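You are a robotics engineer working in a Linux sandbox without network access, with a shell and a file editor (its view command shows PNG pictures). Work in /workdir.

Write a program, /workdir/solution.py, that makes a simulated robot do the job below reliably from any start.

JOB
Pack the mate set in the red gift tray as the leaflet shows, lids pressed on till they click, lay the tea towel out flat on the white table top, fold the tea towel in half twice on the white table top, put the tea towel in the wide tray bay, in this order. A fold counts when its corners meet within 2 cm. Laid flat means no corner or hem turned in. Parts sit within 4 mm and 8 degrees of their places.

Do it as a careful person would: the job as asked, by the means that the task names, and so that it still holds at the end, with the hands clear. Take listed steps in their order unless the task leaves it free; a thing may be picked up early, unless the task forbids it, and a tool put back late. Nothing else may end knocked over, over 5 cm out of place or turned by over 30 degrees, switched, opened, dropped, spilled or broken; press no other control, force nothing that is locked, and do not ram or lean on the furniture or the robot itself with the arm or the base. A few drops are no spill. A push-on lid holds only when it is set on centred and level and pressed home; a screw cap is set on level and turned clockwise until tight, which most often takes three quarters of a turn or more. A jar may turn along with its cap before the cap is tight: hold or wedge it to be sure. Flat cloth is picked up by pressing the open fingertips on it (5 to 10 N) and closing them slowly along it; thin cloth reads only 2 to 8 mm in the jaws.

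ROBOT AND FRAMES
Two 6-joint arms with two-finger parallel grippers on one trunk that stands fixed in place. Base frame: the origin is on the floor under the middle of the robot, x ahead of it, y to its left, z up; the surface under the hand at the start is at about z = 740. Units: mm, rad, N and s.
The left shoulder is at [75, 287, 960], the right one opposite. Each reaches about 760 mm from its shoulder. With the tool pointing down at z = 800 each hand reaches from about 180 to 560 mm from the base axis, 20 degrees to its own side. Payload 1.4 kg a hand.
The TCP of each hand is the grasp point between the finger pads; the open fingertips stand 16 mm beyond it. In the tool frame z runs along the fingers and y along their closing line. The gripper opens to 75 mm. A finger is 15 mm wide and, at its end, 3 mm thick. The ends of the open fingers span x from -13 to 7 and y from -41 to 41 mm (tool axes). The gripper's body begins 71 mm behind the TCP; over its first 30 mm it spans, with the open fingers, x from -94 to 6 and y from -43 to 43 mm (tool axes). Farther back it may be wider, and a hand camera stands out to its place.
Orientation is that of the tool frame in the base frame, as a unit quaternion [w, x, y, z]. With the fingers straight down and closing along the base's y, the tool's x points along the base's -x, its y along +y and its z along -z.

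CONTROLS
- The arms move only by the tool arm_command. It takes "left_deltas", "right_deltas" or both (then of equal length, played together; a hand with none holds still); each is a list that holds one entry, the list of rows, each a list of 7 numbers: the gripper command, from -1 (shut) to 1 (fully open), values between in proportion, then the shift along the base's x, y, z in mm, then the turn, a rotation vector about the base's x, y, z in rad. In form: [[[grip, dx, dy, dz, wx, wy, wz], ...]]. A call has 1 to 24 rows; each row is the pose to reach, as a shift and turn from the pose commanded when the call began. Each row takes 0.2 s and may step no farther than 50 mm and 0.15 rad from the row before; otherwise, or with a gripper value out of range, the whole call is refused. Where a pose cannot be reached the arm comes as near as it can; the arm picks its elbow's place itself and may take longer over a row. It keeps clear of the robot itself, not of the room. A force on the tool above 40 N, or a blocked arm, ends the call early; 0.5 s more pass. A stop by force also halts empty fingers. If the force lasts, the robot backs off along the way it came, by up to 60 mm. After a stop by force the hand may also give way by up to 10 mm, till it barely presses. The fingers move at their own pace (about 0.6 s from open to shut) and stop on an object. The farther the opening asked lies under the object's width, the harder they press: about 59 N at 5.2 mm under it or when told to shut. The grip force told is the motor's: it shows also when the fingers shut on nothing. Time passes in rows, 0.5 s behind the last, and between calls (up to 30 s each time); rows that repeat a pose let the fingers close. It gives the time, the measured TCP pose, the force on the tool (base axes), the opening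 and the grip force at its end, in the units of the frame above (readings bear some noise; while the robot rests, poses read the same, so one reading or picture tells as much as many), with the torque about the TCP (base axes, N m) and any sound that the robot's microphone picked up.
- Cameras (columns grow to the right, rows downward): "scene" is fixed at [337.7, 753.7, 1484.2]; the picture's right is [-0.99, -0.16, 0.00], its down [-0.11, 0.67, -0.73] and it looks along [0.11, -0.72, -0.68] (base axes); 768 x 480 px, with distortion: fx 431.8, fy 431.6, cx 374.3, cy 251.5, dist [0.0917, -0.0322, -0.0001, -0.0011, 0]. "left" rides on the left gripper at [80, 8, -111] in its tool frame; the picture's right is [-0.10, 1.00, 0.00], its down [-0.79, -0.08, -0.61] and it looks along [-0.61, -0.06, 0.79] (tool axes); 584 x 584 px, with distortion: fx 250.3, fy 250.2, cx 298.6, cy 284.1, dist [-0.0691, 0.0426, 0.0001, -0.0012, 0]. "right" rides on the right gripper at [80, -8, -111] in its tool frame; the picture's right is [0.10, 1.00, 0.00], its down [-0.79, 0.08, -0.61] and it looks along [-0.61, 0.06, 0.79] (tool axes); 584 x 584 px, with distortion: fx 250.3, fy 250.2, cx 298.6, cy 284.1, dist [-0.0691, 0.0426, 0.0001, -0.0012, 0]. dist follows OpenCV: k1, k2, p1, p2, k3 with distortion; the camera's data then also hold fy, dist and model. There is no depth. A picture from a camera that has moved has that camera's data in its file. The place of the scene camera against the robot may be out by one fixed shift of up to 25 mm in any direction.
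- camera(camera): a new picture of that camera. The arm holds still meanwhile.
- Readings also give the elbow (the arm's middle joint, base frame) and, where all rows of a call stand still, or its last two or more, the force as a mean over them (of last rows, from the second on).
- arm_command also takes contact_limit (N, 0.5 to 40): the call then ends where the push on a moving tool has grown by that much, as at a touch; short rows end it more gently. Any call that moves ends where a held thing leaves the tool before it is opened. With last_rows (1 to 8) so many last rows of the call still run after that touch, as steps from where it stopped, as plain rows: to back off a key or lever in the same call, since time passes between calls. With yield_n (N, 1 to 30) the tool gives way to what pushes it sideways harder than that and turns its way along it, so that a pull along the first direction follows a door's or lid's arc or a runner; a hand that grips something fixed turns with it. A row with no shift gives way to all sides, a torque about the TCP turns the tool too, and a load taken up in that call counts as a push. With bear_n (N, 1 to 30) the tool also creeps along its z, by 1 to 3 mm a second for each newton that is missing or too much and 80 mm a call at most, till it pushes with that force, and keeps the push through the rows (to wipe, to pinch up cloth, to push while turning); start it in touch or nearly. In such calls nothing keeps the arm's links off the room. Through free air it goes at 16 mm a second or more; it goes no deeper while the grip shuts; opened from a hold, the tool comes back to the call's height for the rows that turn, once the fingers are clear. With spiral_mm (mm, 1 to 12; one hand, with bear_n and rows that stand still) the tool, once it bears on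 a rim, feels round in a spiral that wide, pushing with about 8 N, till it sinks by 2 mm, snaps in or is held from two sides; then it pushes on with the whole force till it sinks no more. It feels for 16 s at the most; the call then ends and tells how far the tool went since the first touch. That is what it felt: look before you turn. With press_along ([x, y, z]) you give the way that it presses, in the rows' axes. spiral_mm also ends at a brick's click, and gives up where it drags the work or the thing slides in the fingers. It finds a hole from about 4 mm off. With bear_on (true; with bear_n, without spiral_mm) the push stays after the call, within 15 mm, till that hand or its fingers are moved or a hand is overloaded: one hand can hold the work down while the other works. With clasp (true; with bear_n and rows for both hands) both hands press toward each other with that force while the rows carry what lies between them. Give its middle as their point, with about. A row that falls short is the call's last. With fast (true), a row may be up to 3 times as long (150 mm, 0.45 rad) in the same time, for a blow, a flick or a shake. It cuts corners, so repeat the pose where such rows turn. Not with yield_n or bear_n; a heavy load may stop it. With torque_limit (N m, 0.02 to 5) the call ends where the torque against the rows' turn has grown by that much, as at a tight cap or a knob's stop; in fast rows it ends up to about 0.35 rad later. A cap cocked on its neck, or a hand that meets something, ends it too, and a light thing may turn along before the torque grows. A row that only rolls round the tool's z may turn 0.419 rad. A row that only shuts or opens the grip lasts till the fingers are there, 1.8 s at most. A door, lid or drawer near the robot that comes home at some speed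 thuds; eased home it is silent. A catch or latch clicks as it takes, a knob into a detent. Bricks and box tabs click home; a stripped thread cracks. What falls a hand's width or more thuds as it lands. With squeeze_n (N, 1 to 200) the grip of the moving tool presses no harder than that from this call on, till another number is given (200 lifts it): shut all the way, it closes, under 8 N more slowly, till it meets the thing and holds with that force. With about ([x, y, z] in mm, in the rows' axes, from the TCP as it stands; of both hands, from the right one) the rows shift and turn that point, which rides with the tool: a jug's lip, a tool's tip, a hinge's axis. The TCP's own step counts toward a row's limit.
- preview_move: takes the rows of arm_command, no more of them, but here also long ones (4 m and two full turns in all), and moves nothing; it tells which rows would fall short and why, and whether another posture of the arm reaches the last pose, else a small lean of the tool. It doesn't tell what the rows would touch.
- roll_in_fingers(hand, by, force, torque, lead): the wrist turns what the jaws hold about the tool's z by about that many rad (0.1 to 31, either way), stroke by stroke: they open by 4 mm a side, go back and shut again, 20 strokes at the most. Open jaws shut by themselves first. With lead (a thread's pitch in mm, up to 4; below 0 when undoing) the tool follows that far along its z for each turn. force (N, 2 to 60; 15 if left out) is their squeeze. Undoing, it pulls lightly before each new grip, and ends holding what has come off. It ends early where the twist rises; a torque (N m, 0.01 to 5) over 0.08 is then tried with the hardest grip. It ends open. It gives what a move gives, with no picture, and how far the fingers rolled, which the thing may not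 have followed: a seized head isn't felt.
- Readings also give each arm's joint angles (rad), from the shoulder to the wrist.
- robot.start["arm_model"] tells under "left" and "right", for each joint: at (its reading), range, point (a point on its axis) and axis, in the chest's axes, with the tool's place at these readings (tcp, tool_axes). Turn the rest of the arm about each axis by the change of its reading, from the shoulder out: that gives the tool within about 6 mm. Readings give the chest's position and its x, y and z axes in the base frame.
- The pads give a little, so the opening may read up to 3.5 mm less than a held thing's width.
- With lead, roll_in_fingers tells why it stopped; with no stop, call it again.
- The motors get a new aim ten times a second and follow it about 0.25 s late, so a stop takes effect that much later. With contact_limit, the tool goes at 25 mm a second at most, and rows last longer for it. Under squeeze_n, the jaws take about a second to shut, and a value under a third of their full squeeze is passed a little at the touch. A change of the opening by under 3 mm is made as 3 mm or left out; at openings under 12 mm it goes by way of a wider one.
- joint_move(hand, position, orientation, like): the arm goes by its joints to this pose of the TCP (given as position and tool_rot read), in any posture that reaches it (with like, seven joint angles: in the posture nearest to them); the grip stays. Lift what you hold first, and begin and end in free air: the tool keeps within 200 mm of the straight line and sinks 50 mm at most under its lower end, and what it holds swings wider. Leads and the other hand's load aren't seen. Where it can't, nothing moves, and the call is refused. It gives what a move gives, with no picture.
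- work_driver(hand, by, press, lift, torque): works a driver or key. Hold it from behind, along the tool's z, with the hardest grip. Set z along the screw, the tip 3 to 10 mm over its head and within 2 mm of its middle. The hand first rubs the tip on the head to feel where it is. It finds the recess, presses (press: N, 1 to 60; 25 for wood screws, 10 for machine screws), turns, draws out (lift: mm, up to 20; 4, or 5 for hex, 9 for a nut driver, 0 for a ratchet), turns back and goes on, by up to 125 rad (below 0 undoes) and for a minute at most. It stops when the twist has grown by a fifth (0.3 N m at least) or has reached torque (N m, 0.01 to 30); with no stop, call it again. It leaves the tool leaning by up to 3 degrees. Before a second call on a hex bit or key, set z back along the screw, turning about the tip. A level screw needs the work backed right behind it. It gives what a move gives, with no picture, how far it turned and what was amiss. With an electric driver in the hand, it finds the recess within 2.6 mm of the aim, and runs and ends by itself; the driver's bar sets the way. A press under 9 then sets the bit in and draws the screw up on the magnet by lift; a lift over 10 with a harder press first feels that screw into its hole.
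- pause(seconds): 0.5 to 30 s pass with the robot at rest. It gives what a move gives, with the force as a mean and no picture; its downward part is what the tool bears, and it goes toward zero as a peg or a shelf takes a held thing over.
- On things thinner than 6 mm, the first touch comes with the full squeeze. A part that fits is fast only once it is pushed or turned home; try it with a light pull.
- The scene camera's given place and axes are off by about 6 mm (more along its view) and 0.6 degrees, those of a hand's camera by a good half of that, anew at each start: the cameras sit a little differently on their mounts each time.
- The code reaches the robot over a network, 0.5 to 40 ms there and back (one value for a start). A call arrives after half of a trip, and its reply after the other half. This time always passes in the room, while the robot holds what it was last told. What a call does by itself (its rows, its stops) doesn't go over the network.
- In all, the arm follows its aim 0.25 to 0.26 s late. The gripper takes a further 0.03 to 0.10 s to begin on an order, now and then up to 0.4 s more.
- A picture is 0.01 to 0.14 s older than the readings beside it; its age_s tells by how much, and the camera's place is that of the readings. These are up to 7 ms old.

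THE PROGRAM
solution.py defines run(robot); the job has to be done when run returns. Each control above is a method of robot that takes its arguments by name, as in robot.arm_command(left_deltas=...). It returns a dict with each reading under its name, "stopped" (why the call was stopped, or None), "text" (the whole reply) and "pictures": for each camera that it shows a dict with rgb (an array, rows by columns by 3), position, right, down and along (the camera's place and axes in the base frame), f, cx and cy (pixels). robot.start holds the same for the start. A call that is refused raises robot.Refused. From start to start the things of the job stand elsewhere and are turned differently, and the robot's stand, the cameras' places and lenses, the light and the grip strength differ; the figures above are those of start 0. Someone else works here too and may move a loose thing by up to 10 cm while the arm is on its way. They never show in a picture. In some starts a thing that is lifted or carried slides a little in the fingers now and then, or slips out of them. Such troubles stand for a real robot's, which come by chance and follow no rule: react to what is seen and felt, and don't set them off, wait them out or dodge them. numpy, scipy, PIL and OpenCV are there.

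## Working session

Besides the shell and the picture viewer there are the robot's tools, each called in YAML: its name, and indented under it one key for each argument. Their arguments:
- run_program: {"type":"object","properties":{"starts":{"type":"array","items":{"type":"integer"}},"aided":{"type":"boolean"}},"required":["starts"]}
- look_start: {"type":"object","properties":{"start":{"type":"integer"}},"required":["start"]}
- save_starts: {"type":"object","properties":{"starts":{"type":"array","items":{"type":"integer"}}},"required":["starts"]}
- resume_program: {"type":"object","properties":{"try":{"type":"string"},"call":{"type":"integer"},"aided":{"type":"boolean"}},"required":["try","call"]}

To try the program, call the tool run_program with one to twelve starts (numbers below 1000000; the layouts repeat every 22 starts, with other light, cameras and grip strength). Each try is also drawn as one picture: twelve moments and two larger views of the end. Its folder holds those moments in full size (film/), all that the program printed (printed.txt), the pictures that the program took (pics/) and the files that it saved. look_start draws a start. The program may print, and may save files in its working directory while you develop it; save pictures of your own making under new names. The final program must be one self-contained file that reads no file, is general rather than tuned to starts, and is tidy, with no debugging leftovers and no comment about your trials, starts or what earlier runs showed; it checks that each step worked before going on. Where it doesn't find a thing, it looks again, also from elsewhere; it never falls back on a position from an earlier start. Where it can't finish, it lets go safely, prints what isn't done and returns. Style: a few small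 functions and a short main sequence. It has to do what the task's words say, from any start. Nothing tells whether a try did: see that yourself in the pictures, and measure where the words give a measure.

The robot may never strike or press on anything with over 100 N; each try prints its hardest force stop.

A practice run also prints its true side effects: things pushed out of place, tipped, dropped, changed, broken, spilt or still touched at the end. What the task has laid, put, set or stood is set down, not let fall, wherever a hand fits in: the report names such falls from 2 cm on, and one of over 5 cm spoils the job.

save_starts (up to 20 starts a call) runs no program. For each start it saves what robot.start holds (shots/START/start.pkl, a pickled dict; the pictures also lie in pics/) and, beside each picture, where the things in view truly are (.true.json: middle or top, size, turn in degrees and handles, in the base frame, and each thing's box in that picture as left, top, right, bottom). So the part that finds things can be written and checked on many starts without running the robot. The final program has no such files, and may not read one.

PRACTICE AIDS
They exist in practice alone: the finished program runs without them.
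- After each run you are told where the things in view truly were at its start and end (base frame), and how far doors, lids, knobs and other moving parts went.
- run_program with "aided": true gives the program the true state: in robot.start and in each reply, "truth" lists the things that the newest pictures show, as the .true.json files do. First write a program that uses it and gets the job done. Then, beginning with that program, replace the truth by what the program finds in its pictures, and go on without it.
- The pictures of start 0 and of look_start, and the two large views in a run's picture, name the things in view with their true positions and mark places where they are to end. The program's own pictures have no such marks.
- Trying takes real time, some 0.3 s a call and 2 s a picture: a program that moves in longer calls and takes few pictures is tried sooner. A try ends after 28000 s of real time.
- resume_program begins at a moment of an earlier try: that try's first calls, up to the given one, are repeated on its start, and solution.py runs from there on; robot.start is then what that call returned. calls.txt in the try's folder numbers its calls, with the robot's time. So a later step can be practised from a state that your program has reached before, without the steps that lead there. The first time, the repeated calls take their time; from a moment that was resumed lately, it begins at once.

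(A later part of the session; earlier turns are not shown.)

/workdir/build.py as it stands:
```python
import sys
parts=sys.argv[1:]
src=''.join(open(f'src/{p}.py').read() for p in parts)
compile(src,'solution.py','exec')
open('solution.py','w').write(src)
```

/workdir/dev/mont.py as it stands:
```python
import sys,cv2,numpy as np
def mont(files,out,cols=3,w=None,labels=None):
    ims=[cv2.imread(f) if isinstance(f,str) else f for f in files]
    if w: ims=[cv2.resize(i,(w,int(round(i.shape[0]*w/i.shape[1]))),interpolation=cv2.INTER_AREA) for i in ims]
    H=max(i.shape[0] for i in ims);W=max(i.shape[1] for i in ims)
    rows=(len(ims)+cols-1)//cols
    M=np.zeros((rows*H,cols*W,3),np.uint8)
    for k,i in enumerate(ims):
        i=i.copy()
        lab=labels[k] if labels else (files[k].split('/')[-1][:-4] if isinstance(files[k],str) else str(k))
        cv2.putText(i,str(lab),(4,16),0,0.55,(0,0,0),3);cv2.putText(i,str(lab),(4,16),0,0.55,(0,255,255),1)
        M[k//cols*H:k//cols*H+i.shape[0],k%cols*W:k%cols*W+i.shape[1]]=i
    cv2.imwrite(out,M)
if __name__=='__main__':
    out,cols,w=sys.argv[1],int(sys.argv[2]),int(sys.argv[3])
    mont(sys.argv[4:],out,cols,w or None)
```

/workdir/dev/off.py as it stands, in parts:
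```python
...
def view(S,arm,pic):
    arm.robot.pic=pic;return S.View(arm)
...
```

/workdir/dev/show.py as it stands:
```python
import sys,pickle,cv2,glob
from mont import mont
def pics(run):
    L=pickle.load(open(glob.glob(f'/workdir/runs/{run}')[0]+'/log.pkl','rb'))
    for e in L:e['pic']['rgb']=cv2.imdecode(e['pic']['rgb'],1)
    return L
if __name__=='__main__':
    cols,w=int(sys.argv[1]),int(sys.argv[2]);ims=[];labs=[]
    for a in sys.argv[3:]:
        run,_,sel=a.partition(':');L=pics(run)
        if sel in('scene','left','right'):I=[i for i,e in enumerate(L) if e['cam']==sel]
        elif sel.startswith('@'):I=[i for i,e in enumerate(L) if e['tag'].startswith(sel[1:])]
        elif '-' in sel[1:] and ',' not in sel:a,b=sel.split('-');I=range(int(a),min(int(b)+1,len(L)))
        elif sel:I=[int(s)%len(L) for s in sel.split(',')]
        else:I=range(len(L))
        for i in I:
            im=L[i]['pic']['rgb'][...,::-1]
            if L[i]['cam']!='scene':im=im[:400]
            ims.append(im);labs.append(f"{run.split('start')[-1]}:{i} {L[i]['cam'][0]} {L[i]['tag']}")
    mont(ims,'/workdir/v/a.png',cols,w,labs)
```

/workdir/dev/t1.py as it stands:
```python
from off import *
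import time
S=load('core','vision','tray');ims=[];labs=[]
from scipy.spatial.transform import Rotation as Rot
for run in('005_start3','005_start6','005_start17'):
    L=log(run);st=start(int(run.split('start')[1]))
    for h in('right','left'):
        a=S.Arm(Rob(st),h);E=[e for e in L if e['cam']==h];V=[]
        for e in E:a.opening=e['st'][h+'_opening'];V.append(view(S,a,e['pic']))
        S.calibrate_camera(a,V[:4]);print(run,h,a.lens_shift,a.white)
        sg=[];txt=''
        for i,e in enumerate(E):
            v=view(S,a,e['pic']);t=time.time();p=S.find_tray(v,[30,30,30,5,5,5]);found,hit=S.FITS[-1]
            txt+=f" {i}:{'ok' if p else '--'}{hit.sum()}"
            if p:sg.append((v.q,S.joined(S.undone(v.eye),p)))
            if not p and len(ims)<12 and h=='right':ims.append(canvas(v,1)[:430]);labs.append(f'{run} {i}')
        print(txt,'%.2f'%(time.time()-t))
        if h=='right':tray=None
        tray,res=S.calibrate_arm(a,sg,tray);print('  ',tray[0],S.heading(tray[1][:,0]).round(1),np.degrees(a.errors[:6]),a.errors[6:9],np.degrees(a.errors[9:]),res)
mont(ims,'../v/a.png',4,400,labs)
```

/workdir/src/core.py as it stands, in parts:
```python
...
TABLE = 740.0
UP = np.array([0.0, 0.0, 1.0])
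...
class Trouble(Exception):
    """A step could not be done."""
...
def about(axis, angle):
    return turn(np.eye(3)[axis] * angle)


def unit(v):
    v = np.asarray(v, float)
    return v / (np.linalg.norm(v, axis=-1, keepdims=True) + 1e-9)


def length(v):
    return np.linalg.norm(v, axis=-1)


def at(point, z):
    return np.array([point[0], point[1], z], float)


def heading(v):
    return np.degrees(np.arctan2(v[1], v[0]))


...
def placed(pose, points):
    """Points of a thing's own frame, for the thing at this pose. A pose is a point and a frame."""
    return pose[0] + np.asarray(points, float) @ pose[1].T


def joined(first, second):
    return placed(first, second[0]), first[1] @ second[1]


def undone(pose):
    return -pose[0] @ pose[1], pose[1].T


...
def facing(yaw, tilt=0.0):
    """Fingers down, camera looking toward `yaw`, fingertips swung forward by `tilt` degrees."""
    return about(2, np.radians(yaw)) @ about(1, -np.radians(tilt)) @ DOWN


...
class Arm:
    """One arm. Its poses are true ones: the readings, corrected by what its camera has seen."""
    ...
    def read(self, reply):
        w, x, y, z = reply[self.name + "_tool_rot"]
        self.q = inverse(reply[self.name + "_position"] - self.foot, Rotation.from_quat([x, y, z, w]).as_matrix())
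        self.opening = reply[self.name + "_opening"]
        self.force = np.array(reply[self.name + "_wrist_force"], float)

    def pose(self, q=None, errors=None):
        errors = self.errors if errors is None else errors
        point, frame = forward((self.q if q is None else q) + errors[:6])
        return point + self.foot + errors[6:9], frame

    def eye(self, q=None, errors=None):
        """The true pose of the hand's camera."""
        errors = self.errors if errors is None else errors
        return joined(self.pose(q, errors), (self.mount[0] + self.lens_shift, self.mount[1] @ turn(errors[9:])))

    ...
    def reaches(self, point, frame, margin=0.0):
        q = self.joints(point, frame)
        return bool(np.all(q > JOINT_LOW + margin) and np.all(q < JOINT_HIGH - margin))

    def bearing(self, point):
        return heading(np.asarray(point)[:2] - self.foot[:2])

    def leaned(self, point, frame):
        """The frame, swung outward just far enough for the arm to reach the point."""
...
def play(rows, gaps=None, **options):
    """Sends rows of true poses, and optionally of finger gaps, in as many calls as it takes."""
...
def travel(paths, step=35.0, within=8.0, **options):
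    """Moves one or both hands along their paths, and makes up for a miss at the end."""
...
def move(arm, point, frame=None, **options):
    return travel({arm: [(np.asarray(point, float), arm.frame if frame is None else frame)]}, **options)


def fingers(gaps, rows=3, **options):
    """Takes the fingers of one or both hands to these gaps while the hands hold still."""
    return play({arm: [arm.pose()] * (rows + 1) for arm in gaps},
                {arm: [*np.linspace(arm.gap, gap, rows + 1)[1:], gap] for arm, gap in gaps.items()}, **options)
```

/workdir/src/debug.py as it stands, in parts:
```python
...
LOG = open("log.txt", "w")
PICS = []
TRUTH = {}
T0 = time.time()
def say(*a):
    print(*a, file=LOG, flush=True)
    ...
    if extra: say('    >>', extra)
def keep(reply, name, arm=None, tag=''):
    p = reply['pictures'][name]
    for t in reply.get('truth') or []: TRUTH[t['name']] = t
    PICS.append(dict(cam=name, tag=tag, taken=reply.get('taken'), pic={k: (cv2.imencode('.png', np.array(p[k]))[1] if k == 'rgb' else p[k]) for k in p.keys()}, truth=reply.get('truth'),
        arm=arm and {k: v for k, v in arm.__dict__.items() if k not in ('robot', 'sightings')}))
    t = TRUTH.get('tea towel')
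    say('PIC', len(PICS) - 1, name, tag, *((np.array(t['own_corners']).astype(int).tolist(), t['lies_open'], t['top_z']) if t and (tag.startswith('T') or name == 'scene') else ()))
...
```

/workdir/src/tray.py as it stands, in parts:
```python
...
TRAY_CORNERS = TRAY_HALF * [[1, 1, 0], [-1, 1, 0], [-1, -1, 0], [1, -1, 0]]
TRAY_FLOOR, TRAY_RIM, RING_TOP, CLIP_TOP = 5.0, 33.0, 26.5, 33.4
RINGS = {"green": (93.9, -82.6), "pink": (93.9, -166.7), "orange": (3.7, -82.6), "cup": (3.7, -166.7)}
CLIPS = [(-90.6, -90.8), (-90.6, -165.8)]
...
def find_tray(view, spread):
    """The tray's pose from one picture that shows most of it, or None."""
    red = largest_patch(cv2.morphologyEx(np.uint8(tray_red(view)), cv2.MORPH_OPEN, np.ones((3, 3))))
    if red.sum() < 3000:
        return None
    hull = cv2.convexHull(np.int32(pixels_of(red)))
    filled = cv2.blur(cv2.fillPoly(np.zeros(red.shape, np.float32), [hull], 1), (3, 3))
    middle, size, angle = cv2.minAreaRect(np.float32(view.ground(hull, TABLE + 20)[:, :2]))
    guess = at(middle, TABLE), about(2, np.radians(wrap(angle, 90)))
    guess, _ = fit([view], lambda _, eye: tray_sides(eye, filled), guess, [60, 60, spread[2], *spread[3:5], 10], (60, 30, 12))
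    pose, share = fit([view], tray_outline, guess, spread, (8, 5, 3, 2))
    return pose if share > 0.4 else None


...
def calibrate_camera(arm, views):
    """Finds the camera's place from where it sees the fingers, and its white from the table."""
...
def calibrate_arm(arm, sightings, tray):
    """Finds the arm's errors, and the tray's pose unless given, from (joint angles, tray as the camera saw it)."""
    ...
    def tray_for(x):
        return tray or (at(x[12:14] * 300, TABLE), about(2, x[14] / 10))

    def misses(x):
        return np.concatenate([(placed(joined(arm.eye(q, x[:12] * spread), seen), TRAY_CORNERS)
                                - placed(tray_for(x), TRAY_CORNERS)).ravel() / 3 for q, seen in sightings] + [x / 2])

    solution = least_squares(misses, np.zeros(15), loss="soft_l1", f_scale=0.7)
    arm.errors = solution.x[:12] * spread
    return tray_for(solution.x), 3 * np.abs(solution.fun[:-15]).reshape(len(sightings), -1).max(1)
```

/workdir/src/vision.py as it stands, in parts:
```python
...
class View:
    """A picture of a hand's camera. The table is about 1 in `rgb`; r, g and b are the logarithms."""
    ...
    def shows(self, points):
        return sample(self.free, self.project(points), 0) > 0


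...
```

```bash
cd /workdir && python3 - <<'E'
s=open('src/tray.py').read()
i=s.index('    def misses(x):\n        return np.concatenate([(placed(joined(arm.eye')
s=s[:i]+'''    def misses(x):
        return np.array([(placed(joined(arm.eye(q, x[:12] * spread), seen), TRAY_CORNERS)
                          - placed(tray_for(x), TRAY_CORNERS)).ravel() for q, seen in sightings])

    x, scatter = np.zeros(15), np.full((len(sightings), 1), 10.0)
    for _ in range(4):
        x = least_squares(lambda x: np.r_[(misses(x) / scatter).ravel(), x], x).x
        scatter = 2.5 + (misses(x) ** 2).mean(1, keepdims=True) / 2.5
    arm.errors = x[:12] * spread
    return tray_for(x), np.abs(misses(x)).max(1)
'''
s=s.replace("return pose if share > 0.4 else None","return pose if share > 0.55 and view.shows(placed(pose, TRAY_CORNERS * 0.8)).sum() > 1 else None")
open('src/tray.py','w').write(s)
s=open('dev/t1.py').read()
s=s.replace("if p:sg.append","if p:txt+=f'[{S.fit([v],S.tray_outline,p,[30,30,30,5,5,5],(2,))[1]:.2f}]'\n            if p and hit.sum()>230:sg.append").replace("""txt+=f" {i}:{'ok' if p else '--'}{hit.sum()}\"""","""txt+=f" {i}:{hit.sum()}" if p else ''""")
s=s.replace("print('  ',tray[0]","print('  ',len(sg),tray[0]")
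open('dev/t1.py','w').write(s)
E
cd dev; python3 t1.py
```

```text
005_start3 right [ 5.4  1.1 -6.9] [169.5 163.4 150.5]
 0:372[0.94] 1:352[0.97] 3:328[0.92] 12:233[0.85] 18:94[0.60] 21:300[0.86] 22:323[0.88] 26:184[0.75] 0.08
   6 [ 306.7 -389.2  740. ] 0.8 [-0.  -0.4  0.7  0.7  0.8 -2.1] [-0.3  0.4  1.2] [-0.3 -0.4 -0.1] [8.4 1.8 1.  5.6 3.8 7.4]
005_start3 left [-1.7  0.   2.4] [184.  180.5 167.6]
 1:275[0.75] 2:175[0.79] 4:310[0.76] 6:268[0.73] 7:346[0.78] 8:185[0.80] 12:372[0.85] 0.09
   5 [ 306.7 -389.2  740. ] 0.8 [ 1.1  0.5 -0.3 -0.2 -1.8  3. ] [-9.3  6.5  3.6] [ 0.5 -0.1 -0. ] [2.9 3.  7.  2.1 1.4]
005_start6 right [-2.5  1.9  6.3] [190.5 188.5 169.5]
 0:395[0.90] 8:261[0.89] 16:181[0.75] 17:296[0.83] 18:360[0.98] 19:367[0.90] 20:369[0.91] 22:196[0.91] 23:317[0.92] 0.09
   7 [ 319. -333.  740.] 0.8 [-0.  -0.2 -0.4 -1.   1.1  2.7] [-0.4  0.4 -0.8] [-0.5  0.1  0.1] [4.7 2.  2.7 5.1 2.9 3.3 3.2]
005_start6 left [-1.2 -0.2  3.6] [191.9 186.3 167. ]
 0:180[0.90] 1:255[0.76] 5:314[0.75] 9:294[0.94] 12:389[0.90] 0.07
   4 [ 319. -333.  740.] 0.8 [ 0.9  0.5  0.2 -0.2 -1.4 -2.4] [ 0.3 14.4  2.4] [-0.2  0.  -0. ] [8.  3.3 1.2 6.4]
005_start17 right [-2.2  2.9  1.2] [161.4 156.  143.8]
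 0:366[0.83] 1:253[0.89] 7:343[0.95] 18:351[0.88] 0.07
   4 [ 328.7 -384.1  740. ] 0.5 [-0.  -0.  -0.7 -2.9  2.2 -1. ] [-0.4  0.4  1.1] [-0.3 -0.  -0. ] [4.8 2.4 2.6 3.1]
005_start17 left [-4.6 -3.5 -0.4] [176.5 175.2 164. ]
 0:110[0.70] 3:130[0.80] 4:340[0.83] 5:309[0.75] 7:325[0.91] 8:320[0.86] 9:219[0.82] 10:311[0.87] 11:215[0.83] 0.08
   5 [ 328.7 -384.1  740. ] 0.5 [ 0.6  0.5  0.4  0.3 -0.5  3.8] [16.8  7.1  4.1] [-0.1  0.   0.1] [1.8 3.9 3.9 6.1 4.7]
```

```bash
cd /workdir && cat >> src/tray.py <<'E'


def look_at(arm, target, yaw, slope, distance):
    """Takes a picture of a point from this far off, looking toward `yaw` and `slope` degrees off the vertical."""
    eye = target - distance * facing(yaw, slope)[:, 2]
    frame = facing(yaw, slope - 12)
    for _ in range(3):
        point = eye - frame @ arm.mount[0]
        frame = arm.leaned(point, frame)
    move(arm, point, frame, step=45, within=30)
    return View(arm)


def calibrate(arm, looks, tray=None):
    """Looks at the tray from several sides and learns the arm's errors from it. Returns the tray's pose."""
    centre = tray[0] if tray else arm.foot * [0, 1, 0] + [300, 0, TABLE]
    views, sightings = [], []
    for yaw, slope, distance in looks:
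        views.append(look_at(arm, centre, yaw, slope, distance))
        seen = find_tray(views[-1], [30, 30, 30, 5, 5, 5])
        say('tray', seen and seen[0], FITS[-1][1].sum() if FITS else '')  #D
        if seen:
            sightings.append((views[-1].q, joined(undone(views[-1].eye), seen)))
            centre = calibrate_arm(arm, sightings, tray)[0][0]
        if len(sightings) == 4:
            calibrate_camera(arm, views)
            found, misses = calibrate_arm(arm, sightings, tray)
            say('cal', found[0], np.degrees(arm.errors[:6]), arm.errors[6:9], arm.lens_shift, misses)  #D
            return found
    raise Trouble(f"the {arm.name} camera does not find the tray")
E
python3 - <<'E'
s=open('src/debug.py').read()
s=s.replace("PICS = []","PICS = []\nFITS = []")
s=s.replace("def keep(reply, name, arm=None, tag=''):\n","TAG = ['']\ndef keep(reply, name, arm=None, tag=''):\n    tag = tag or TAG[0]; del FITS[:]\n")
s=s.replace("arm=arm and {k: v for k, v in arm.__dict__.items() if k not in ('robot', 'sightings')}","arm=arm and {k: v for k, v in arm.__dict__.items() if k != 'robot'}")
open('src/debug.py','w').write(s)
E
cat > src/parts.py <<'E'


# ---------------------------------------------------------------- the mate set

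BOARD_TOP = TABLE + 6
HEIGHTS = {"tin": 85.0, "cup": 79.0, "lid": 16.0}
RADIUS = 28.0


def hand_balls(gap):
    """Balls that cover the fingers, the body and the camera of a hand: centres in the tool's frame, and radii."""
    half = gap / 2
    balls = [(x, side * y, z, radius) for side in (1, -1) for x, y, z, radius in (
        (4, half, 12, 4), (-4, half, 12, 4), (2, half + 2, -3, 4), (-14, half + 2, -3, 4), (0, half + 5, -22, 7),
        (-26, half + 5, -22, 7), (-4, half + 11, -42, 10), (-38, half + 11, -42, 10), (-10, 30, -84, 17),
        (-45, 30, -84, 17), (-80, 30, -84, 17), (-20, 50, -115, 25), (-70, 50, -115, 25), (80, 14, -120, 28), (35, 0, -125, 25))]
    return np.array(balls)[:, :3], np.array(balls)[:, 3]


def clearance(pose, gap, obstacles):
    """How far the hand stays from the table and from upright cylinders, given as the middles of their tops."""
    centres, radii = hand_balls(gap)
    offsets = placed(pose, centres)[:, None] - np.reshape(obstacles, (-1, 3))
    apart = np.hypot(np.maximum(length(offsets[..., :2]) - RADIUS, 0), np.maximum(offsets[..., 2], 0))
    return (np.c_[apart, placed(pose, centres)[:, 2] - TABLE + 8].min(1) - radii).min()


def handiest(arm, poses, gap, obstacles, lift):
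    """Of these poses of the hand, the least awkward one that is in reach and clear of the obstacles."""
    def cost(pose):
        joints = np.degrees(arm.joints(*pose))
        lean = np.degrees(np.arccos(-pose[1][2, 2]))
        return lean + 0.15 * abs(joints[5]) + 0.2 * abs(joints[4]) + 4 * max(0, 12 - clearance(pose, gap, obstacles))

    poses = [(p, f) for p, f in poses if arm.reaches(p, f, 0.06) and arm.reaches(p + lift * UP, f)]
    if not poses:
        raise Trouble(f"out of the {arm.name} hand's reach")
    return min(poses, key=cost)
E
cat > src/x2.py <<'E'


NAMES = {("tin", "green"): "green yerba tin", ("tin", "pink"): "pink sugar tin", ("tin", "orange"): "orange coffee tin", ("cup", "cup"): "wooden mate cup",
         ("lid", "green"): "green tin lid", ("lid", "pink"): "pink tin lid", ("lid", "orange"): "orange tin lid"}
def true(name): return np.array(TRUTH[name]['centre'], float)
def see(arm, tag):
    TAG[0] = tag; return View(arm)
def main(robot):
    L, R = Arm(robot, 'left'), Arm(robot, 'right')
    TAG[0] = 'cal'
    tray = calibrate(R, [(0, 12, 420), (30, 28, 340), (-35, 28, 340), (-80, 15, 340), (0, 25, 400), (50, 15, 400), (-50, 15, 400)])
    move(R, [330, -520, 1000], facing(-20, 10))
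    calibrate(L, [(-65, 35, 440), (-100, 32, 400), (-40, 32, 400), (-75, 45, 380), (-90, 25, 400), (-50, 25, 420), (-65, 40, 480)], tray)
    move(L, [300, 250, 1000], facing(0, 10))
    ct, cy = np.array(TRUTH['red gift tray']['centre'], float), 0
    conv = lambda p: placed(tray, np.array(p) - at(ct, TABLE))
    TAG[0] = 'survey'
    for dy, yaw in ((-100, 12), (100, -12)):
        look_at(R, placed(tray, [280, dy * .3, 40]), yaw, 42, 400)
    tops = {k: conv(true(n)) + UP * HEIGHTS[k[0]] / 2 for k, n in NAMES.items()}
    for key in [("tin", "green"), ("tin", "pink"), ("tin", "orange"), ("lid", "green"), ("lid", "pink"), ("lid", "orange"), ("cup", "cup")]:
        kind, colour = key; n = NAMES[key]; H = HEIGHTS[kind]; depth = -5 if kind == 'lid' else 22
        others = [p for k, p in tops.items() if k != key]
        top = tops[key]
        p, F = handiest(R, [(top - depth * UP, facing(R.bearing(top) + y, t)) for y in range(-60, 61, 10) for t in range(0, 52, 4)], 70, others, 70)
        say(n, top, 'yaw', heading(-F[:, 0]), 'tilt', np.degrees(np.arccos(-F[2, 2])), 'clear', clearance((p, F), 70, others))
        R.gap = 70
        hover = at(p, top[2] + 50) - 25 * unit(at(-F[:, 0], 0))
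        travel({R: [(at(R.point, max(R.point[2], 880)), R.frame), (at(hover, max(hover[2], 880)), R.leaned(at(hover, max(hover[2], 880)), F)), (hover, F)]})
        see(R, 'hover ' + n); top = conv(true(n)) + UP * H / 2; p = top - depth * UP
        move(R, at(p, top[2] + 22), F, within=3); see(R, 'near ' + n)
        move(R, p, F, within=3, step=15); see(R, 'at ' + n)
        fingers({R: 0}, rows=4); see(R, 'shut ' + n)
        move(R, p + 25 * UP, F); see(R, 'up ' + n)
        seat = placed(tray, at(RINGS[colour], TRAY_FLOOR + (85 if kind == 'lid' else RING_TOP)))
        g = seat + (H - depth) * UP
        oth = [q for k, q in tops.items() if k != key and not (kind == 'lid' and k == ('tin', colour))]
        g, G = handiest(R, [(g - (20 if kind != 'lid' else 0) * UP, about(2, np.radians(y)) @ F) for y in range(-90, 91, 10)], 70, oth, 40)
        g = seat + (H - depth) * UP
        z = 850 + H - depth
        travel({R: [(at(p, z), R.leaned(at(p, z), F)), (at(g, z), R.leaned(at(g, z), G)), (g + 25 * UP, G)]})
        goal = (at(ct, 0) + at(RINGS[colour], 0)) if kind != 'lid' else true(NAMES['tin', colour])
        for h in (14, 7, 5):
            see(R, 'over ' + n); e = at(goal - true(n), 0); dz = true(n)[2] - H / 2 - seat[2]
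            say('  err', e, dz, TRUTH[n]['tilt'])
            move(R, R.point + e + (h - dz) * UP, G, within=20, step=10)
        see(R, 'over ' + n); say('  err', goal - true(n))
        play({R: [R.pose()] * 8}, bear_n=10 if kind != 'lid' else 25, press_along=[0, 0, -1], **({'spiral_mm': 4} if kind != 'lid' else {}))
        see(R, 'in ' + n); say('  true', true(n) - at(ct, 0), TRUTH[n]['tilt'])
        fingers({R: 68}); see(R, 'open ' + n); say('  true', true(n) - at(ct, 0), TRUTH[n]['tilt'], true('red gift tray'))
        move(R, at(R.point, 880), G); see(R, 'done ' + n)
        tops[key] = conv(true(n)) + UP * H / 2
    n = 'steel drinking straw'; p = conv(true(n)) + 8 * UP
    for t in range(0, 40, 3):
        F = about(1, -np.radians(t)) @ facing(-90)
        if R.reaches(p, F, .05) and R.reaches(p + 60 * UP, F): break
    R.gap = 36
    travel({R: [(at(p, 900), R.leaned(at(p, 900), F)), (p + 60 * UP, F)]}); see(R, 'hover straw')
    move(R, p + 25 * UP, F, within=3); see(R, 'near straw')
    move(R, p, F, within=3); see(R, 'at straw')
    fingers({R: 0}); see(R, 'shut straw')
    g = placed(tray, at(np.mean(CLIPS, 0), CLIP_TOP + 20)); G = facing(-90)
    travel({R: [(at(p, 890), R.leaned(at(p, 890), F)), (at(g, 890), G), (g + 15 * UP, G)]})
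    for k in range(3):
        see(R, 'over straw'); e = at(ct, 0) + at(np.mean(CLIPS, 0), 0) - true(n); say('  err', e, TRUTH[n])
        move(R, at(R.point + e, g[2]), G, within=20)
    see(R, 'over straw')
    play({R: [R.pose()] * 10}, bear_n=15); see(R, 'in straw'); say(TRUTH[n])
    fingers({R: 30}); move(R, at(R.point, 850), G); see(R, 'done straw'); say(TRUTH[n])
    look_at(R, tray[0], 0, 12, 350)
E
python3 build.py core vision tray parts debug x2
```

```text
(no output)
```

run_program:
  starts: [0,3,7,12]
  aided: true

```text
start 0: the program ran to its end; ended at 37 s after 27 calls; force stops 0; side effects: none; picture: runs/007_start0/film.png
truly, at the start (base frame, mm): green yerba tin middle [650.0, -295.0, 789.0], turned -90.0 degrees; pink sugar tin middle [650.0, -375.0, 789.0], turned -90.0 degrees; orange coffee tin middle [650.0, -215.0, 789.0], turned -90.0 degrees; wooden mate cup middle [675.0, -500.0, 785.0], turned 43.0 degrees; steel drinking straw middle [567.0, -509.0, 770.0], turned -90.0 degrees; green tin lid middle [568.0, -215.0, 754.0], turned -90.0 degrees; pink tin lid middle [568.0, -295.0, 754.0], turned -90.0 degrees; orange tin lid middle [568.0, -375.0, 754.0], turned -90.0 degrees; tea towel middle [382.0, 142.0, 766.0], its own corners [[357.0, 121.0, 741.0], [512.0, 183.0, 741.0], [450.0, 93.0, 749.0], [258.0, 61.0, 741.0]], 17% lying open; white table top top [570.0, -90.0, 740.0], turned -90.0 degrees; wide tray bay top [360.0, -301.0, 745.0], turned -90.0 degrees; red gift tray middle [360.0, -390.0, 757.0], turned -90.0 degrees; mate set board middle [610.0, -390.0, 758.0], turned -90.0 degrees
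truly, at the end (base frame, mm): green yerba tin middle [650.0, -295.0, 789.0], turned -90.0 degrees; pink sugar tin middle [650.0, -375.0, 789.0], turned -90.0 degrees; orange coffee tin middle [650.0, -215.0, 789.0], turned -90.0 degrees; wooden mate cup middle [675.0, -500.0, 785.0], turned 43.0 degrees; steel drinking straw middle [567.0, -509.0, 770.0], turned -90.0 degrees; green tin lid middle [568.0, -215.0, 754.0], turned -90.0 degrees; pink tin lid middle [568.0, -295.0, 754.0], turned -90.0 degrees; orange tin lid middle [568.0, -375.0, 754.0], turned -90.0 degrees; tea towel middle [382.0, 142.0, 766.0], its own corners [[357.0, 121.0, 741.0], [512.0, 183.0, 741.0], [450.0, 93.0, 749.0], [258.0, 61.0, 741.0]], 17% lying open; white table top top [570.0, -90.0, 740.0], turned -90.0 degrees; wide tray bay top [360.0, -301.0, 745.0], turned -90.0 degrees; red gift tray middle [360.0, -390.0, 757.0], turned -90.0 degrees; mate set board middle [610.0, -390.0, 758.0], turned -90.0 degrees
Traceback (most recent call last):
  File "solution.py", line 569, in run
    main(robot)
    ~~~~^^^^^^^
  File "solution.py", line 585, in main
    calibrate(L, [(-65, 35, 440), (-100, 32, 400), (-40, 32, 400), (-75, 45, 380), (-90, 25, 400), (-50, 25, 420), (-65, 40, 480)], tray)
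    ~~~~~~~~~^^^^^^^^^^^^^^^^^^^^^^^^^^^^^^^^^^^^^^^^^^^^^^^^^^^^^^^^^^^^^^^^^^^^^^^^^^^^^^^^^^^^^^^^^^^^^^^^^^^^^^^^^^^^^^^^^^^^^^^^^^^^
  File "solution.py", line 498, in calibrate
    raise Trouble(f"the {arm.name} camera does not find the tray")
<run_path>.Trouble: the left camera does not find the tray

start 3: the program ran to its end; ended at 40 s after 35 calls; force stops 0; side effects: none; picture: runs/007_start3/film.png
truly, at the start (base frame, mm): green yerba tin middle [656.0, -364.0, 787.0], turned 65.0 degrees; pink sugar tin middle [577.0, -576.0, 789.0], turned 74.0 degrees; orange coffee tin middle [618.0, -161.0, 787.0], turned 132.0 degrees; wooden mate cup middle [600.0, -465.0, 785.0], turned -90.0 degrees; steel drinking straw middle [517.0, -510.0, 770.0], turned -90.0 degrees; green tin lid middle [518.0, -215.0, 754.0], turned -90.0 degrees; pink tin lid middle [518.0, -295.0, 754.0], turned -90.0 degrees; orange tin lid middle [518.0, -375.0, 754.0], turned -90.0 degrees; tea towel middle [360.0, 95.0, 769.0], its own corners [[335.0, 73.0, 741.0], [496.0, 90.0, 741.0], [413.0, 27.0, 782.0], [222.0, 47.0, 741.0]], 17% lying open; white table top top [520.0, -90.0, 740.0], turned -90.0 degrees; wide tray bay top [310.0, -301.0, 745.0], turned -90.0 degrees; red gift tray middle [310.0, -390.0, 757.0], turned -90.0 degrees; mate set board middle [560.0, -390.0, 758.0], turned -90.0 degrees
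truly, at the end (base frame, mm): green yerba tin middle [656.0, -364.0, 787.0], turned 65.0 degrees; pink sugar tin middle [577.0, -576.0, 789.0], turned 74.0 degrees; orange coffee tin middle [618.0, -161.0, 787.0], turned 132.0 degrees; wooden mate cup middle [600.0, -465.0, 785.0], turned -90.0 degrees; steel drinking straw middle [517.0, -510.0, 770.0], turned -90.0 degrees; green tin lid middle [518.0, -215.0, 754.0], turned -90.0 degrees; pink tin lid middle [518.0, -295.0, 754.0], turned -90.0 degrees; orange tin lid middle [518.0, -375.0, 754.0], turned -90.0 degrees; tea towel middle [360.0, 95.0, 769.0], its own corners [[335.0, 73.0, 741.0], [496.0, 90.0, 741.0], [413.0, 27.0, 782.0], [222.0, 47.0, 741.0]], 17% lying open; white table top top [520.0, -90.0, 740.0], turned -90.0 degrees; wide tray bay top [310.0, -301.0, 745.0], turned -90.0 degrees; red gift tray middle [310.0, -390.0, 757.0], turned -90.0 degrees; mate set board middle [560.0, -390.0, 758.0], turned -90.0 degrees
Traceback (most recent call last):
  File "solution.py", line 569, in run
    main(robot)
    ~~~~^^^^^^^
  File "solution.py", line 585, in main
    calibrate(L, [(-65, 35, 440), (-100, 32, 400), (-40, 32, 400), (-75, 45, 380), (-90, 25, 400), (-50, 25, 420), (-65, 40, 480)], tray)
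    ~~~~~~~~~^^^^^^^^^^^^^^^^^^^^^^^^^^^^^^^^^^^^^^^^^^^^^^^^^^^^^^^^^^^^^^^^^^^^^^^^^^^^^^^^^^^^^^^^^^^^^^^^^^^^^^^^^^^^^^^^^^^^^^^^^^^^
  File "solution.py", line 498, in calibrate
    raise Trouble(f"the {arm.name} camera does not find the tray")
<run_path>.Trouble: the left camera does not find the tray

start 7: the program ran to its end; ended at 32 s after 25 calls; force stops 0; side effects: none; picture: runs/007_start7/film.png
truly, at the start (base frame, mm): green yerba tin middle [653.0, -193.0, 787.0], turned 25.0 degrees; pink sugar tin middle [600.0, -275.0, 789.0], turned -90.0 degrees; orange coffee tin middle [618.0, -63.0, 787.0], turned 147.0 degrees; wooden mate cup middle [575.0, -405.0, 785.0], turned 17.0 degrees; steel drinking straw middle [517.0, -410.0, 770.0], turned -90.0 degrees; green tin lid middle [518.0, -115.0, 754.0], turned -90.0 degrees; pink tin lid middle [518.0, -195.0, 754.0], turned -90.0 degrees; orange tin lid middle [518.0, -275.0, 754.0], turned -90.0 degrees; tea towel middle [388.0, 191.0, 763.0], its own corners [[368.0, 174.0, 741.0], [525.0, 175.0, 741.0], [434.0, 114.0, 749.0], [222.0, 211.0, 742.0]], 19% lying open; white table top top [520.0, 10.0, 740.0], turned -90.0 degrees; wide tray bay top [310.0, -201.0, 745.0], turned -90.0 degrees; red gift tray middle [310.0, -290.0, 757.0], turned -90.0 degrees; mate set board middle [560.0, -290.0, 758.0], turned -90.0 degrees
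truly, at the end (base frame, mm): green yerba tin middle [653.0, -193.0, 787.0], turned 25.0 degrees; pink sugar tin middle [600.0, -275.0, 789.0], turned -90.0 degrees; orange coffee tin middle [618.0, -63.0, 787.0], turned 147.0 degrees; wooden mate cup middle [575.0, -405.0, 785.0], turned 17.0 degrees; steel drinking straw middle [517.0, -410.0, 770.0], turned -90.0 degrees; green tin lid middle [518.0, -115.0, 754.0], turned -90.0 degrees; pink tin lid middle [518.0, -195.0, 754.0], turned -90.0 degrees; orange tin lid middle [518.0, -275.0, 754.0], turned -90.0 degrees; tea towel middle [388.0, 191.0, 763.0], its own corners [[368.0, 174.0, 741.0], [525.0, 175.0, 741.0], [434.0, 114.0, 749.0], [222.0, 211.0, 742.0]], 19% lying open; white table top top [520.0, 10.0, 740.0], turned -90.0 degrees; wide tray bay top [310.0, -201.0, 745.0], turned -90.0 degrees; red gift tray middle [310.0, -290.0, 757.0], turned -90.0 degrees; mate set board middle [560.0, -290.0, 758.0], turned -90.0 degrees
Traceback (most recent call last):
  File "solution.py", line 569, in run
    main(robot)
    ~~~~^^^^^^^
  File "solution.py", line 585, in main
    calibrate(L, [(-65, 35, 440), (-100, 32, 400), (-40, 32, 400), (-75, 45, 380), (-90, 25, 400), (-50, 25, 420), (-65, 40, 480)], tray)
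    ~~~~~~~~~^^^^^^^^^^^^^^^^^^^^^^^^^^^^^^^^^^^^^^^^^^^^^^^^^^^^^^^^^^^^^^^^^^^^^^^^^^^^^^^^^^^^^^^^^^^^^^^^^^^^^^^^^^^^^^^^^^^^^^^^^^^^
  File "solution.py", line 498, in calibrate
    raise Trouble(f"the {arm.name} camera does not find the tray")
<run_path>.Trouble: the left camera does not find the tray

start 12: the program ran to its end; ended at 44 s after 39 calls; force stops 0; side effects: none; picture: runs/007_start12/film.png
truly, at the start (base frame, mm): green yerba tin middle [600.0, -295.0, 789.0], turned -90.0 degrees; pink sugar tin middle [600.0, -375.0, 789.0], turned -90.0 degrees; orange coffee tin middle [600.0, -215.0, 789.0], turned -90.0 degrees; wooden mate cup middle [656.0, -498.0, 783.0], turned -96.0 degrees; steel drinking straw middle [518.0, -509.0, 770.0], turned -90.0 degrees; green tin lid middle [516.0, -168.0, 753.0], turned 18.0 degrees; pink tin lid middle [518.0, -295.0, 754.0], turned -90.0 degrees; orange tin lid middle [518.0, -375.0, 754.0], turned -90.0 degrees; tea towel middle [409.0, 132.0, 764.0], its own corners [[399.0, 112.0, 741.0], [532.0, 190.0, 741.0], [489.0, 76.0, 741.0], [299.0, 53.0, 741.0]], 18% lying open; white table top top [520.0, -90.0, 740.0], turned -90.0 degrees; wide tray bay top [310.0, -301.0, 745.0], turned -90.0 degrees; red gift tray middle [310.0, -390.0, 757.0], turned -90.0 degrees; mate set board middle [560.0, -390.0, 758.0], turned -90.0 degrees
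truly, at the end (base frame, mm): green yerba tin middle [600.0, -295.0, 789.0], turned -90.0 degrees; pink sugar tin middle [600.0, -375.0, 789.0], turned -90.0 degrees; orange coffee tin middle [600.0, -215.0, 789.0], turned -90.0 degrees; wooden mate cup middle [656.0, -498.0, 783.0], turned -96.0 degrees; steel drinking straw middle [518.0, -509.0, 770.0], turned -90.0 degrees; green tin lid middle [516.0, -168.0, 753.0], turned 18.0 degrees; pink tin lid middle [518.0, -295.0, 754.0], turned -90.0 degrees; orange tin lid middle [518.0, -375.0, 754.0], turned -90.0 degrees; tea towel middle [409.0, 132.0, 764.0], its own corners [[399.0, 112.0, 741.0], [532.0, 190.0, 741.0], [489.0, 76.0, 741.0], [299.0, 53.0, 741.0]], 18% lying open; white table top top [520.0, -90.0, 740.0], turned -90.0 degrees; wide tray bay top [310.0, -301.0, 745.0], turned -90.0 degrees; red gift tray middle [310.0, -390.0, 757.0], turned -90.0 degrees; mate set board middle [560.0, -390.0, 758.0], turned -90.0 degrees
Traceback (most recent call last):
  File "solution.py", line 569, in run
    main(robot)
    ~~~~^^^^^^^
  File "solution.py", line 585, in main
    calibrate(L, [(-65, 35, 440), (-100, 32, 400), (-40, 32, 400), (-75, 45, 380), (-90, 25, 400), (-50, 25, 420), (-65, 40, 480)], tray)
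    ~~~~~~~~~^^^^^^^^^^^^^^^^^^^^^^^^^^^^^^^^^^^^^^^^^^^^^^^^^^^^^^^^^^^^^^^^^^^^^^^^^^^^^^^^^^^^^^^^^^^^^^^^^^^^^^^^^^^^^^^^^^^^^^^^^^^^
  File "solution.py", line 498, in calibrate
    raise Trouble(f"the {arm.name} camera does not find the tray")
<run_path>.Trouble: the left camera does not find the tray
```

```bash
cd /workdir && grep -E "^(tray|cal)" runs/007_start*/log.txt | cut -c10-150 | paste -sd' ' | fold -w 400; grep -E "^  t" runs/007_start3/log.txt | cut -c1-130 | head -24; cd dev; python3 show.py 6 320 007_start3 007_start7
```

```text
start0/log.txt:tray [ 355.8 -391.   731.7] 369 start0/log.txt:tray [ 375.  -387.6  743.5] 355 start0/log.txt:tray None 74 start0/log.txt:tray [ 368.3 -388.1  743.5] 343 start0/log.txt:tray None 112 start0/log.txt:tray [ 371.6 -388.3  740.3] 364 start0/log.txt:cal [ 372.4 -387.1  740. ] [ 0.  -0.  -0.2 -2.   0.1  2.5] [-0.4  0.4  1.6] [ 0.1  0.5 -0.9] [4.2 0.9 3.3 4.9] start0/log.txt:tray None 186 
start0/log.txt:tray None 64 start0/log.txt:tray None 194 start0/log.txt:tray [ 363.9 -415.9  761.9] 354 start0/log.txt:tray None  start0/log.txt:tray None  start0/log.txt:tray None 133 start12/log.txt:tray [ 293.4 -388.4  738.4] 367 start12/log.txt:tray [ 310.5 -396.5  740.4] 376 start12/log.txt:tray None 101 start12/log.txt:tray [ 311.5 -382.2  745.9] 380 start12/log.txt:tray None 106 start12/log
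.txt:tray [ 308.5 -391.5  742.3] 342 start12/log.txt:cal [ 317.1 -389.4  740. ] [ 0.  -0.1  0.  -1.3  0.  -0.6] [-0.4  0.4  2. ] [-6.4 -0.4  4.3] [2.2 1.8 6.  7.4] start12/log.txt:tray None 211 start12/log.txt:tray None 97 start12/log.txt:tray None 96 start12/log.txt:tray [ 305.1 -408.8  765.1] 372 start12/log.txt:tray None  start12/log.txt:tray None  start12/log.txt:tray [ 316.7 -386.6  743. ] 35
3 start3/log.txt:tray [ 320.9 -388.9  731.7] 356 start3/log.txt:tray [ 318.3 -391.4  741.8] 367 start3/log.txt:tray None 94 start3/log.txt:tray [ 309.9 -398.8  741.5] 369 start3/log.txt:tray None 99 start3/log.txt:tray [ 309.9 -385.6  739.9] 355 start3/log.txt:cal [ 307.4 -387.9  740. ] [ 0.  -0.4  0.4  1.   0.7 -1.4] [-0.3  0.4  1.4] [ 5.7  1.  -6.8] [3.2 1.8 4.6 5.4] start3/log.txt:tray None 110
 start3/log.txt:tray None 54 start3/log.txt:tray None  start3/log.txt:tray [ 313.8 -392.7  746.8] 339 start3/log.txt:tray None  start3/log.txt:tray None  start3/log.txt:tray [ 303.6 -379.9  740.5] 354 start7/log.txt:tray [ 306.1 -305.2  741.8] 369 start7/log.txt:tray [ 323.1 -277.8  741.1] 371 start7/log.txt:tray None 105 start7/log.txt:tray [ 320.7 -278.2  743. ] 364 start7/log.txt:tray [ 321.3 -
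277.6  739.6] 398 start7/log.txt:cal [ 320.4 -281.   740. ] [ 0.  -0.2 -0.2 -1.3  2.6  1.9] [-0.4  0.3 -0.8] [ 1.9 -1.8  3.7] [2.7 0.8 4.9 2. ] start7/log.txt:tray [ 317.8 -288.1  735.7] 287 start7/log.txt:tray [ 329.1 -277.8  746.4] 359 start7/log.txt:tray None 45 start7/log.txt:tray None 215 start7/log.txt:tray None 42 start7/log.txt:tray None 80 start7/log.txt:tray [ 319.3 -280.7  737.6] 299
  t1.9 r2 r n7 [ 313.6 -290.4 1060.2] e [-0.6  0.4 -3. ] [0.  0.5 0. ] F [-2.9  0.7 -3.1] op 74.9  
  t3.8 r6 r n6 [ 269.2 -406.   956.8] e [ 6.6 -2.   3.1] [-0.6 -0.5 -0. ] F [1.5 0.8 1.4] op 74.9  
  t6.9 r10 r n12 [ 277.2 -349.   956.8] e [-0.6 -0.3 -5.2] [ 1.  -0.2 -0. ] F [ 0.  -1.1 -0.1] op 74.9  
  t9.3 r14 r n9 [ 323.5 -382.4  963.1] e [-3.7  0.5 -1.1] [1.  0.9 0.3] F [-4.2  2.3 -2. ] op 74.9  
  t12.9 r19 r n14 [ 247.5 -378.3 1013.6] e [-0.1  1.6  0.3] [ 0.6 -0.2 -0.7] F [ 0.5 -0.3 -0.4] op 74.9  
  t15.5 r24 r n10 [ 295.7 -395.3 1021. ] e [-1.3 -2.3 -1.8] [-0.2  0.3 -0.1] F [-0.6 -0.6 -0.6] op 74.9  
  t19.4 r31 r n13 [ 330. -520. 1000.] e [2.2 0.7 1. ] [-0.5 -0.1  0.1] F [-2.5  3.9 -1.9] op 74.9  
  t23.1 r36 l n16 [ 250.9 -287.4 1113.3] e [-1.9  1.2  0.8] [0.2 0.1 0.5] F [-2.   7.1 -4.1] op 74.9  
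  t25.1 r41 l n7 [ 328.1 -314.9 1100.7] e [-1.2 -1.7 -2.3] [ 0.4  0.1 -1.1] F [-4.3  8.7 -4.5] op 74.9  
  t27.4 r47 l n12 [ 234.6 -351.4 1113.4] e [41.4 17.4 -6.1] [  9.8 -23.1 -13.3] F [ 1.9 -4.9  1.5] op 74.9  
  t28.1 r48 l n5 [ 234.6 -351.4 1113.4] e [41.3 17.3 -6.2] [  9.8 -23.1 -13.3] F [ 2.2 -5.5  1.9] op 74.9  
  t28.8 r49 l n5 [ 234.6 -351.4 1113.4] e [41.3 17.3 -6.2] [  9.8 -23.1 -13.3] F [ 2.2 -4.5  2.1] op 74.9  
  t29.5 r50 l n5 [ 234.6 -351.4 1113.4] e [41.2 17.3 -6.2] [  9.8 -23.1 -13.3] F [ 1.7 -4.9  1.6] op 74.9  
  t30.2 r50 l n5 [ 234.6 -351.4 1113.4] e [41.1 17.3 -6.1] [  9.8 -23.1 -13.3] F [ 1.9 -4.6  2.1] op 74.9  
  t32.0 r54 l n6 [ 267.  -260.1  978.3] e [-1.1  2.9 14.9] [-1.9 -0.5 -0.2] F [-1.5  0.9 -0.4] op 74.9  
  t34.5 r59 l n9 [ 307.2 -339.9 1169.5] e [ -3.7  12.3 -14. ] [3.1 2.5 0.5] F [-0.5  3.3 -2.9] op 74.9  
  t35.2 r61 l n8 [ 259.3 -348.1 1195. ] e [ 44.1  20.3 -39.3] [ 20.6 -36.7  -6.3] F [-1.3  3.4 -0.8] op 74.9  
  t36.0 r62 l n8 [ 259.3 -348.1 1195. ] e [ 44.1  20.3 -39.2] [ 20.6 -36.8  -6.3] F [-1.2  3.6 -1.6] op 74.9  
  t36.7 r63 l n8 [ 259.3 -348.1 1195. ] e [ 44.2  20.3 -39.2] [ 20.6 -36.8  -6.3] F [-1.7  3.  -1. ] op 74.9  
  t37.4 r64 l n8 [ 259.3 -348.1 1195. ] e [ 44.2  20.3 -39.2] [ 20.5 -36.9  -6.3] F [-1.9  3.3 -0.6] op 74.9  
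  t38.1 r65 l n8 [ 259.3 -348.1 1195. ] e [ 44.2  20.3 -39.2] [ 20.5 -36.9  -6.3] F [-1.2  3.5 -0.2] op 74.9  
  t40.4 r69 l n8 [ 227.8 -236.6 1098.8] e [ 3.7  0.1 -4.4] [-0.  -0.2 -0.7] F [-1.4  6.9 -3.8] op 74.9  
```

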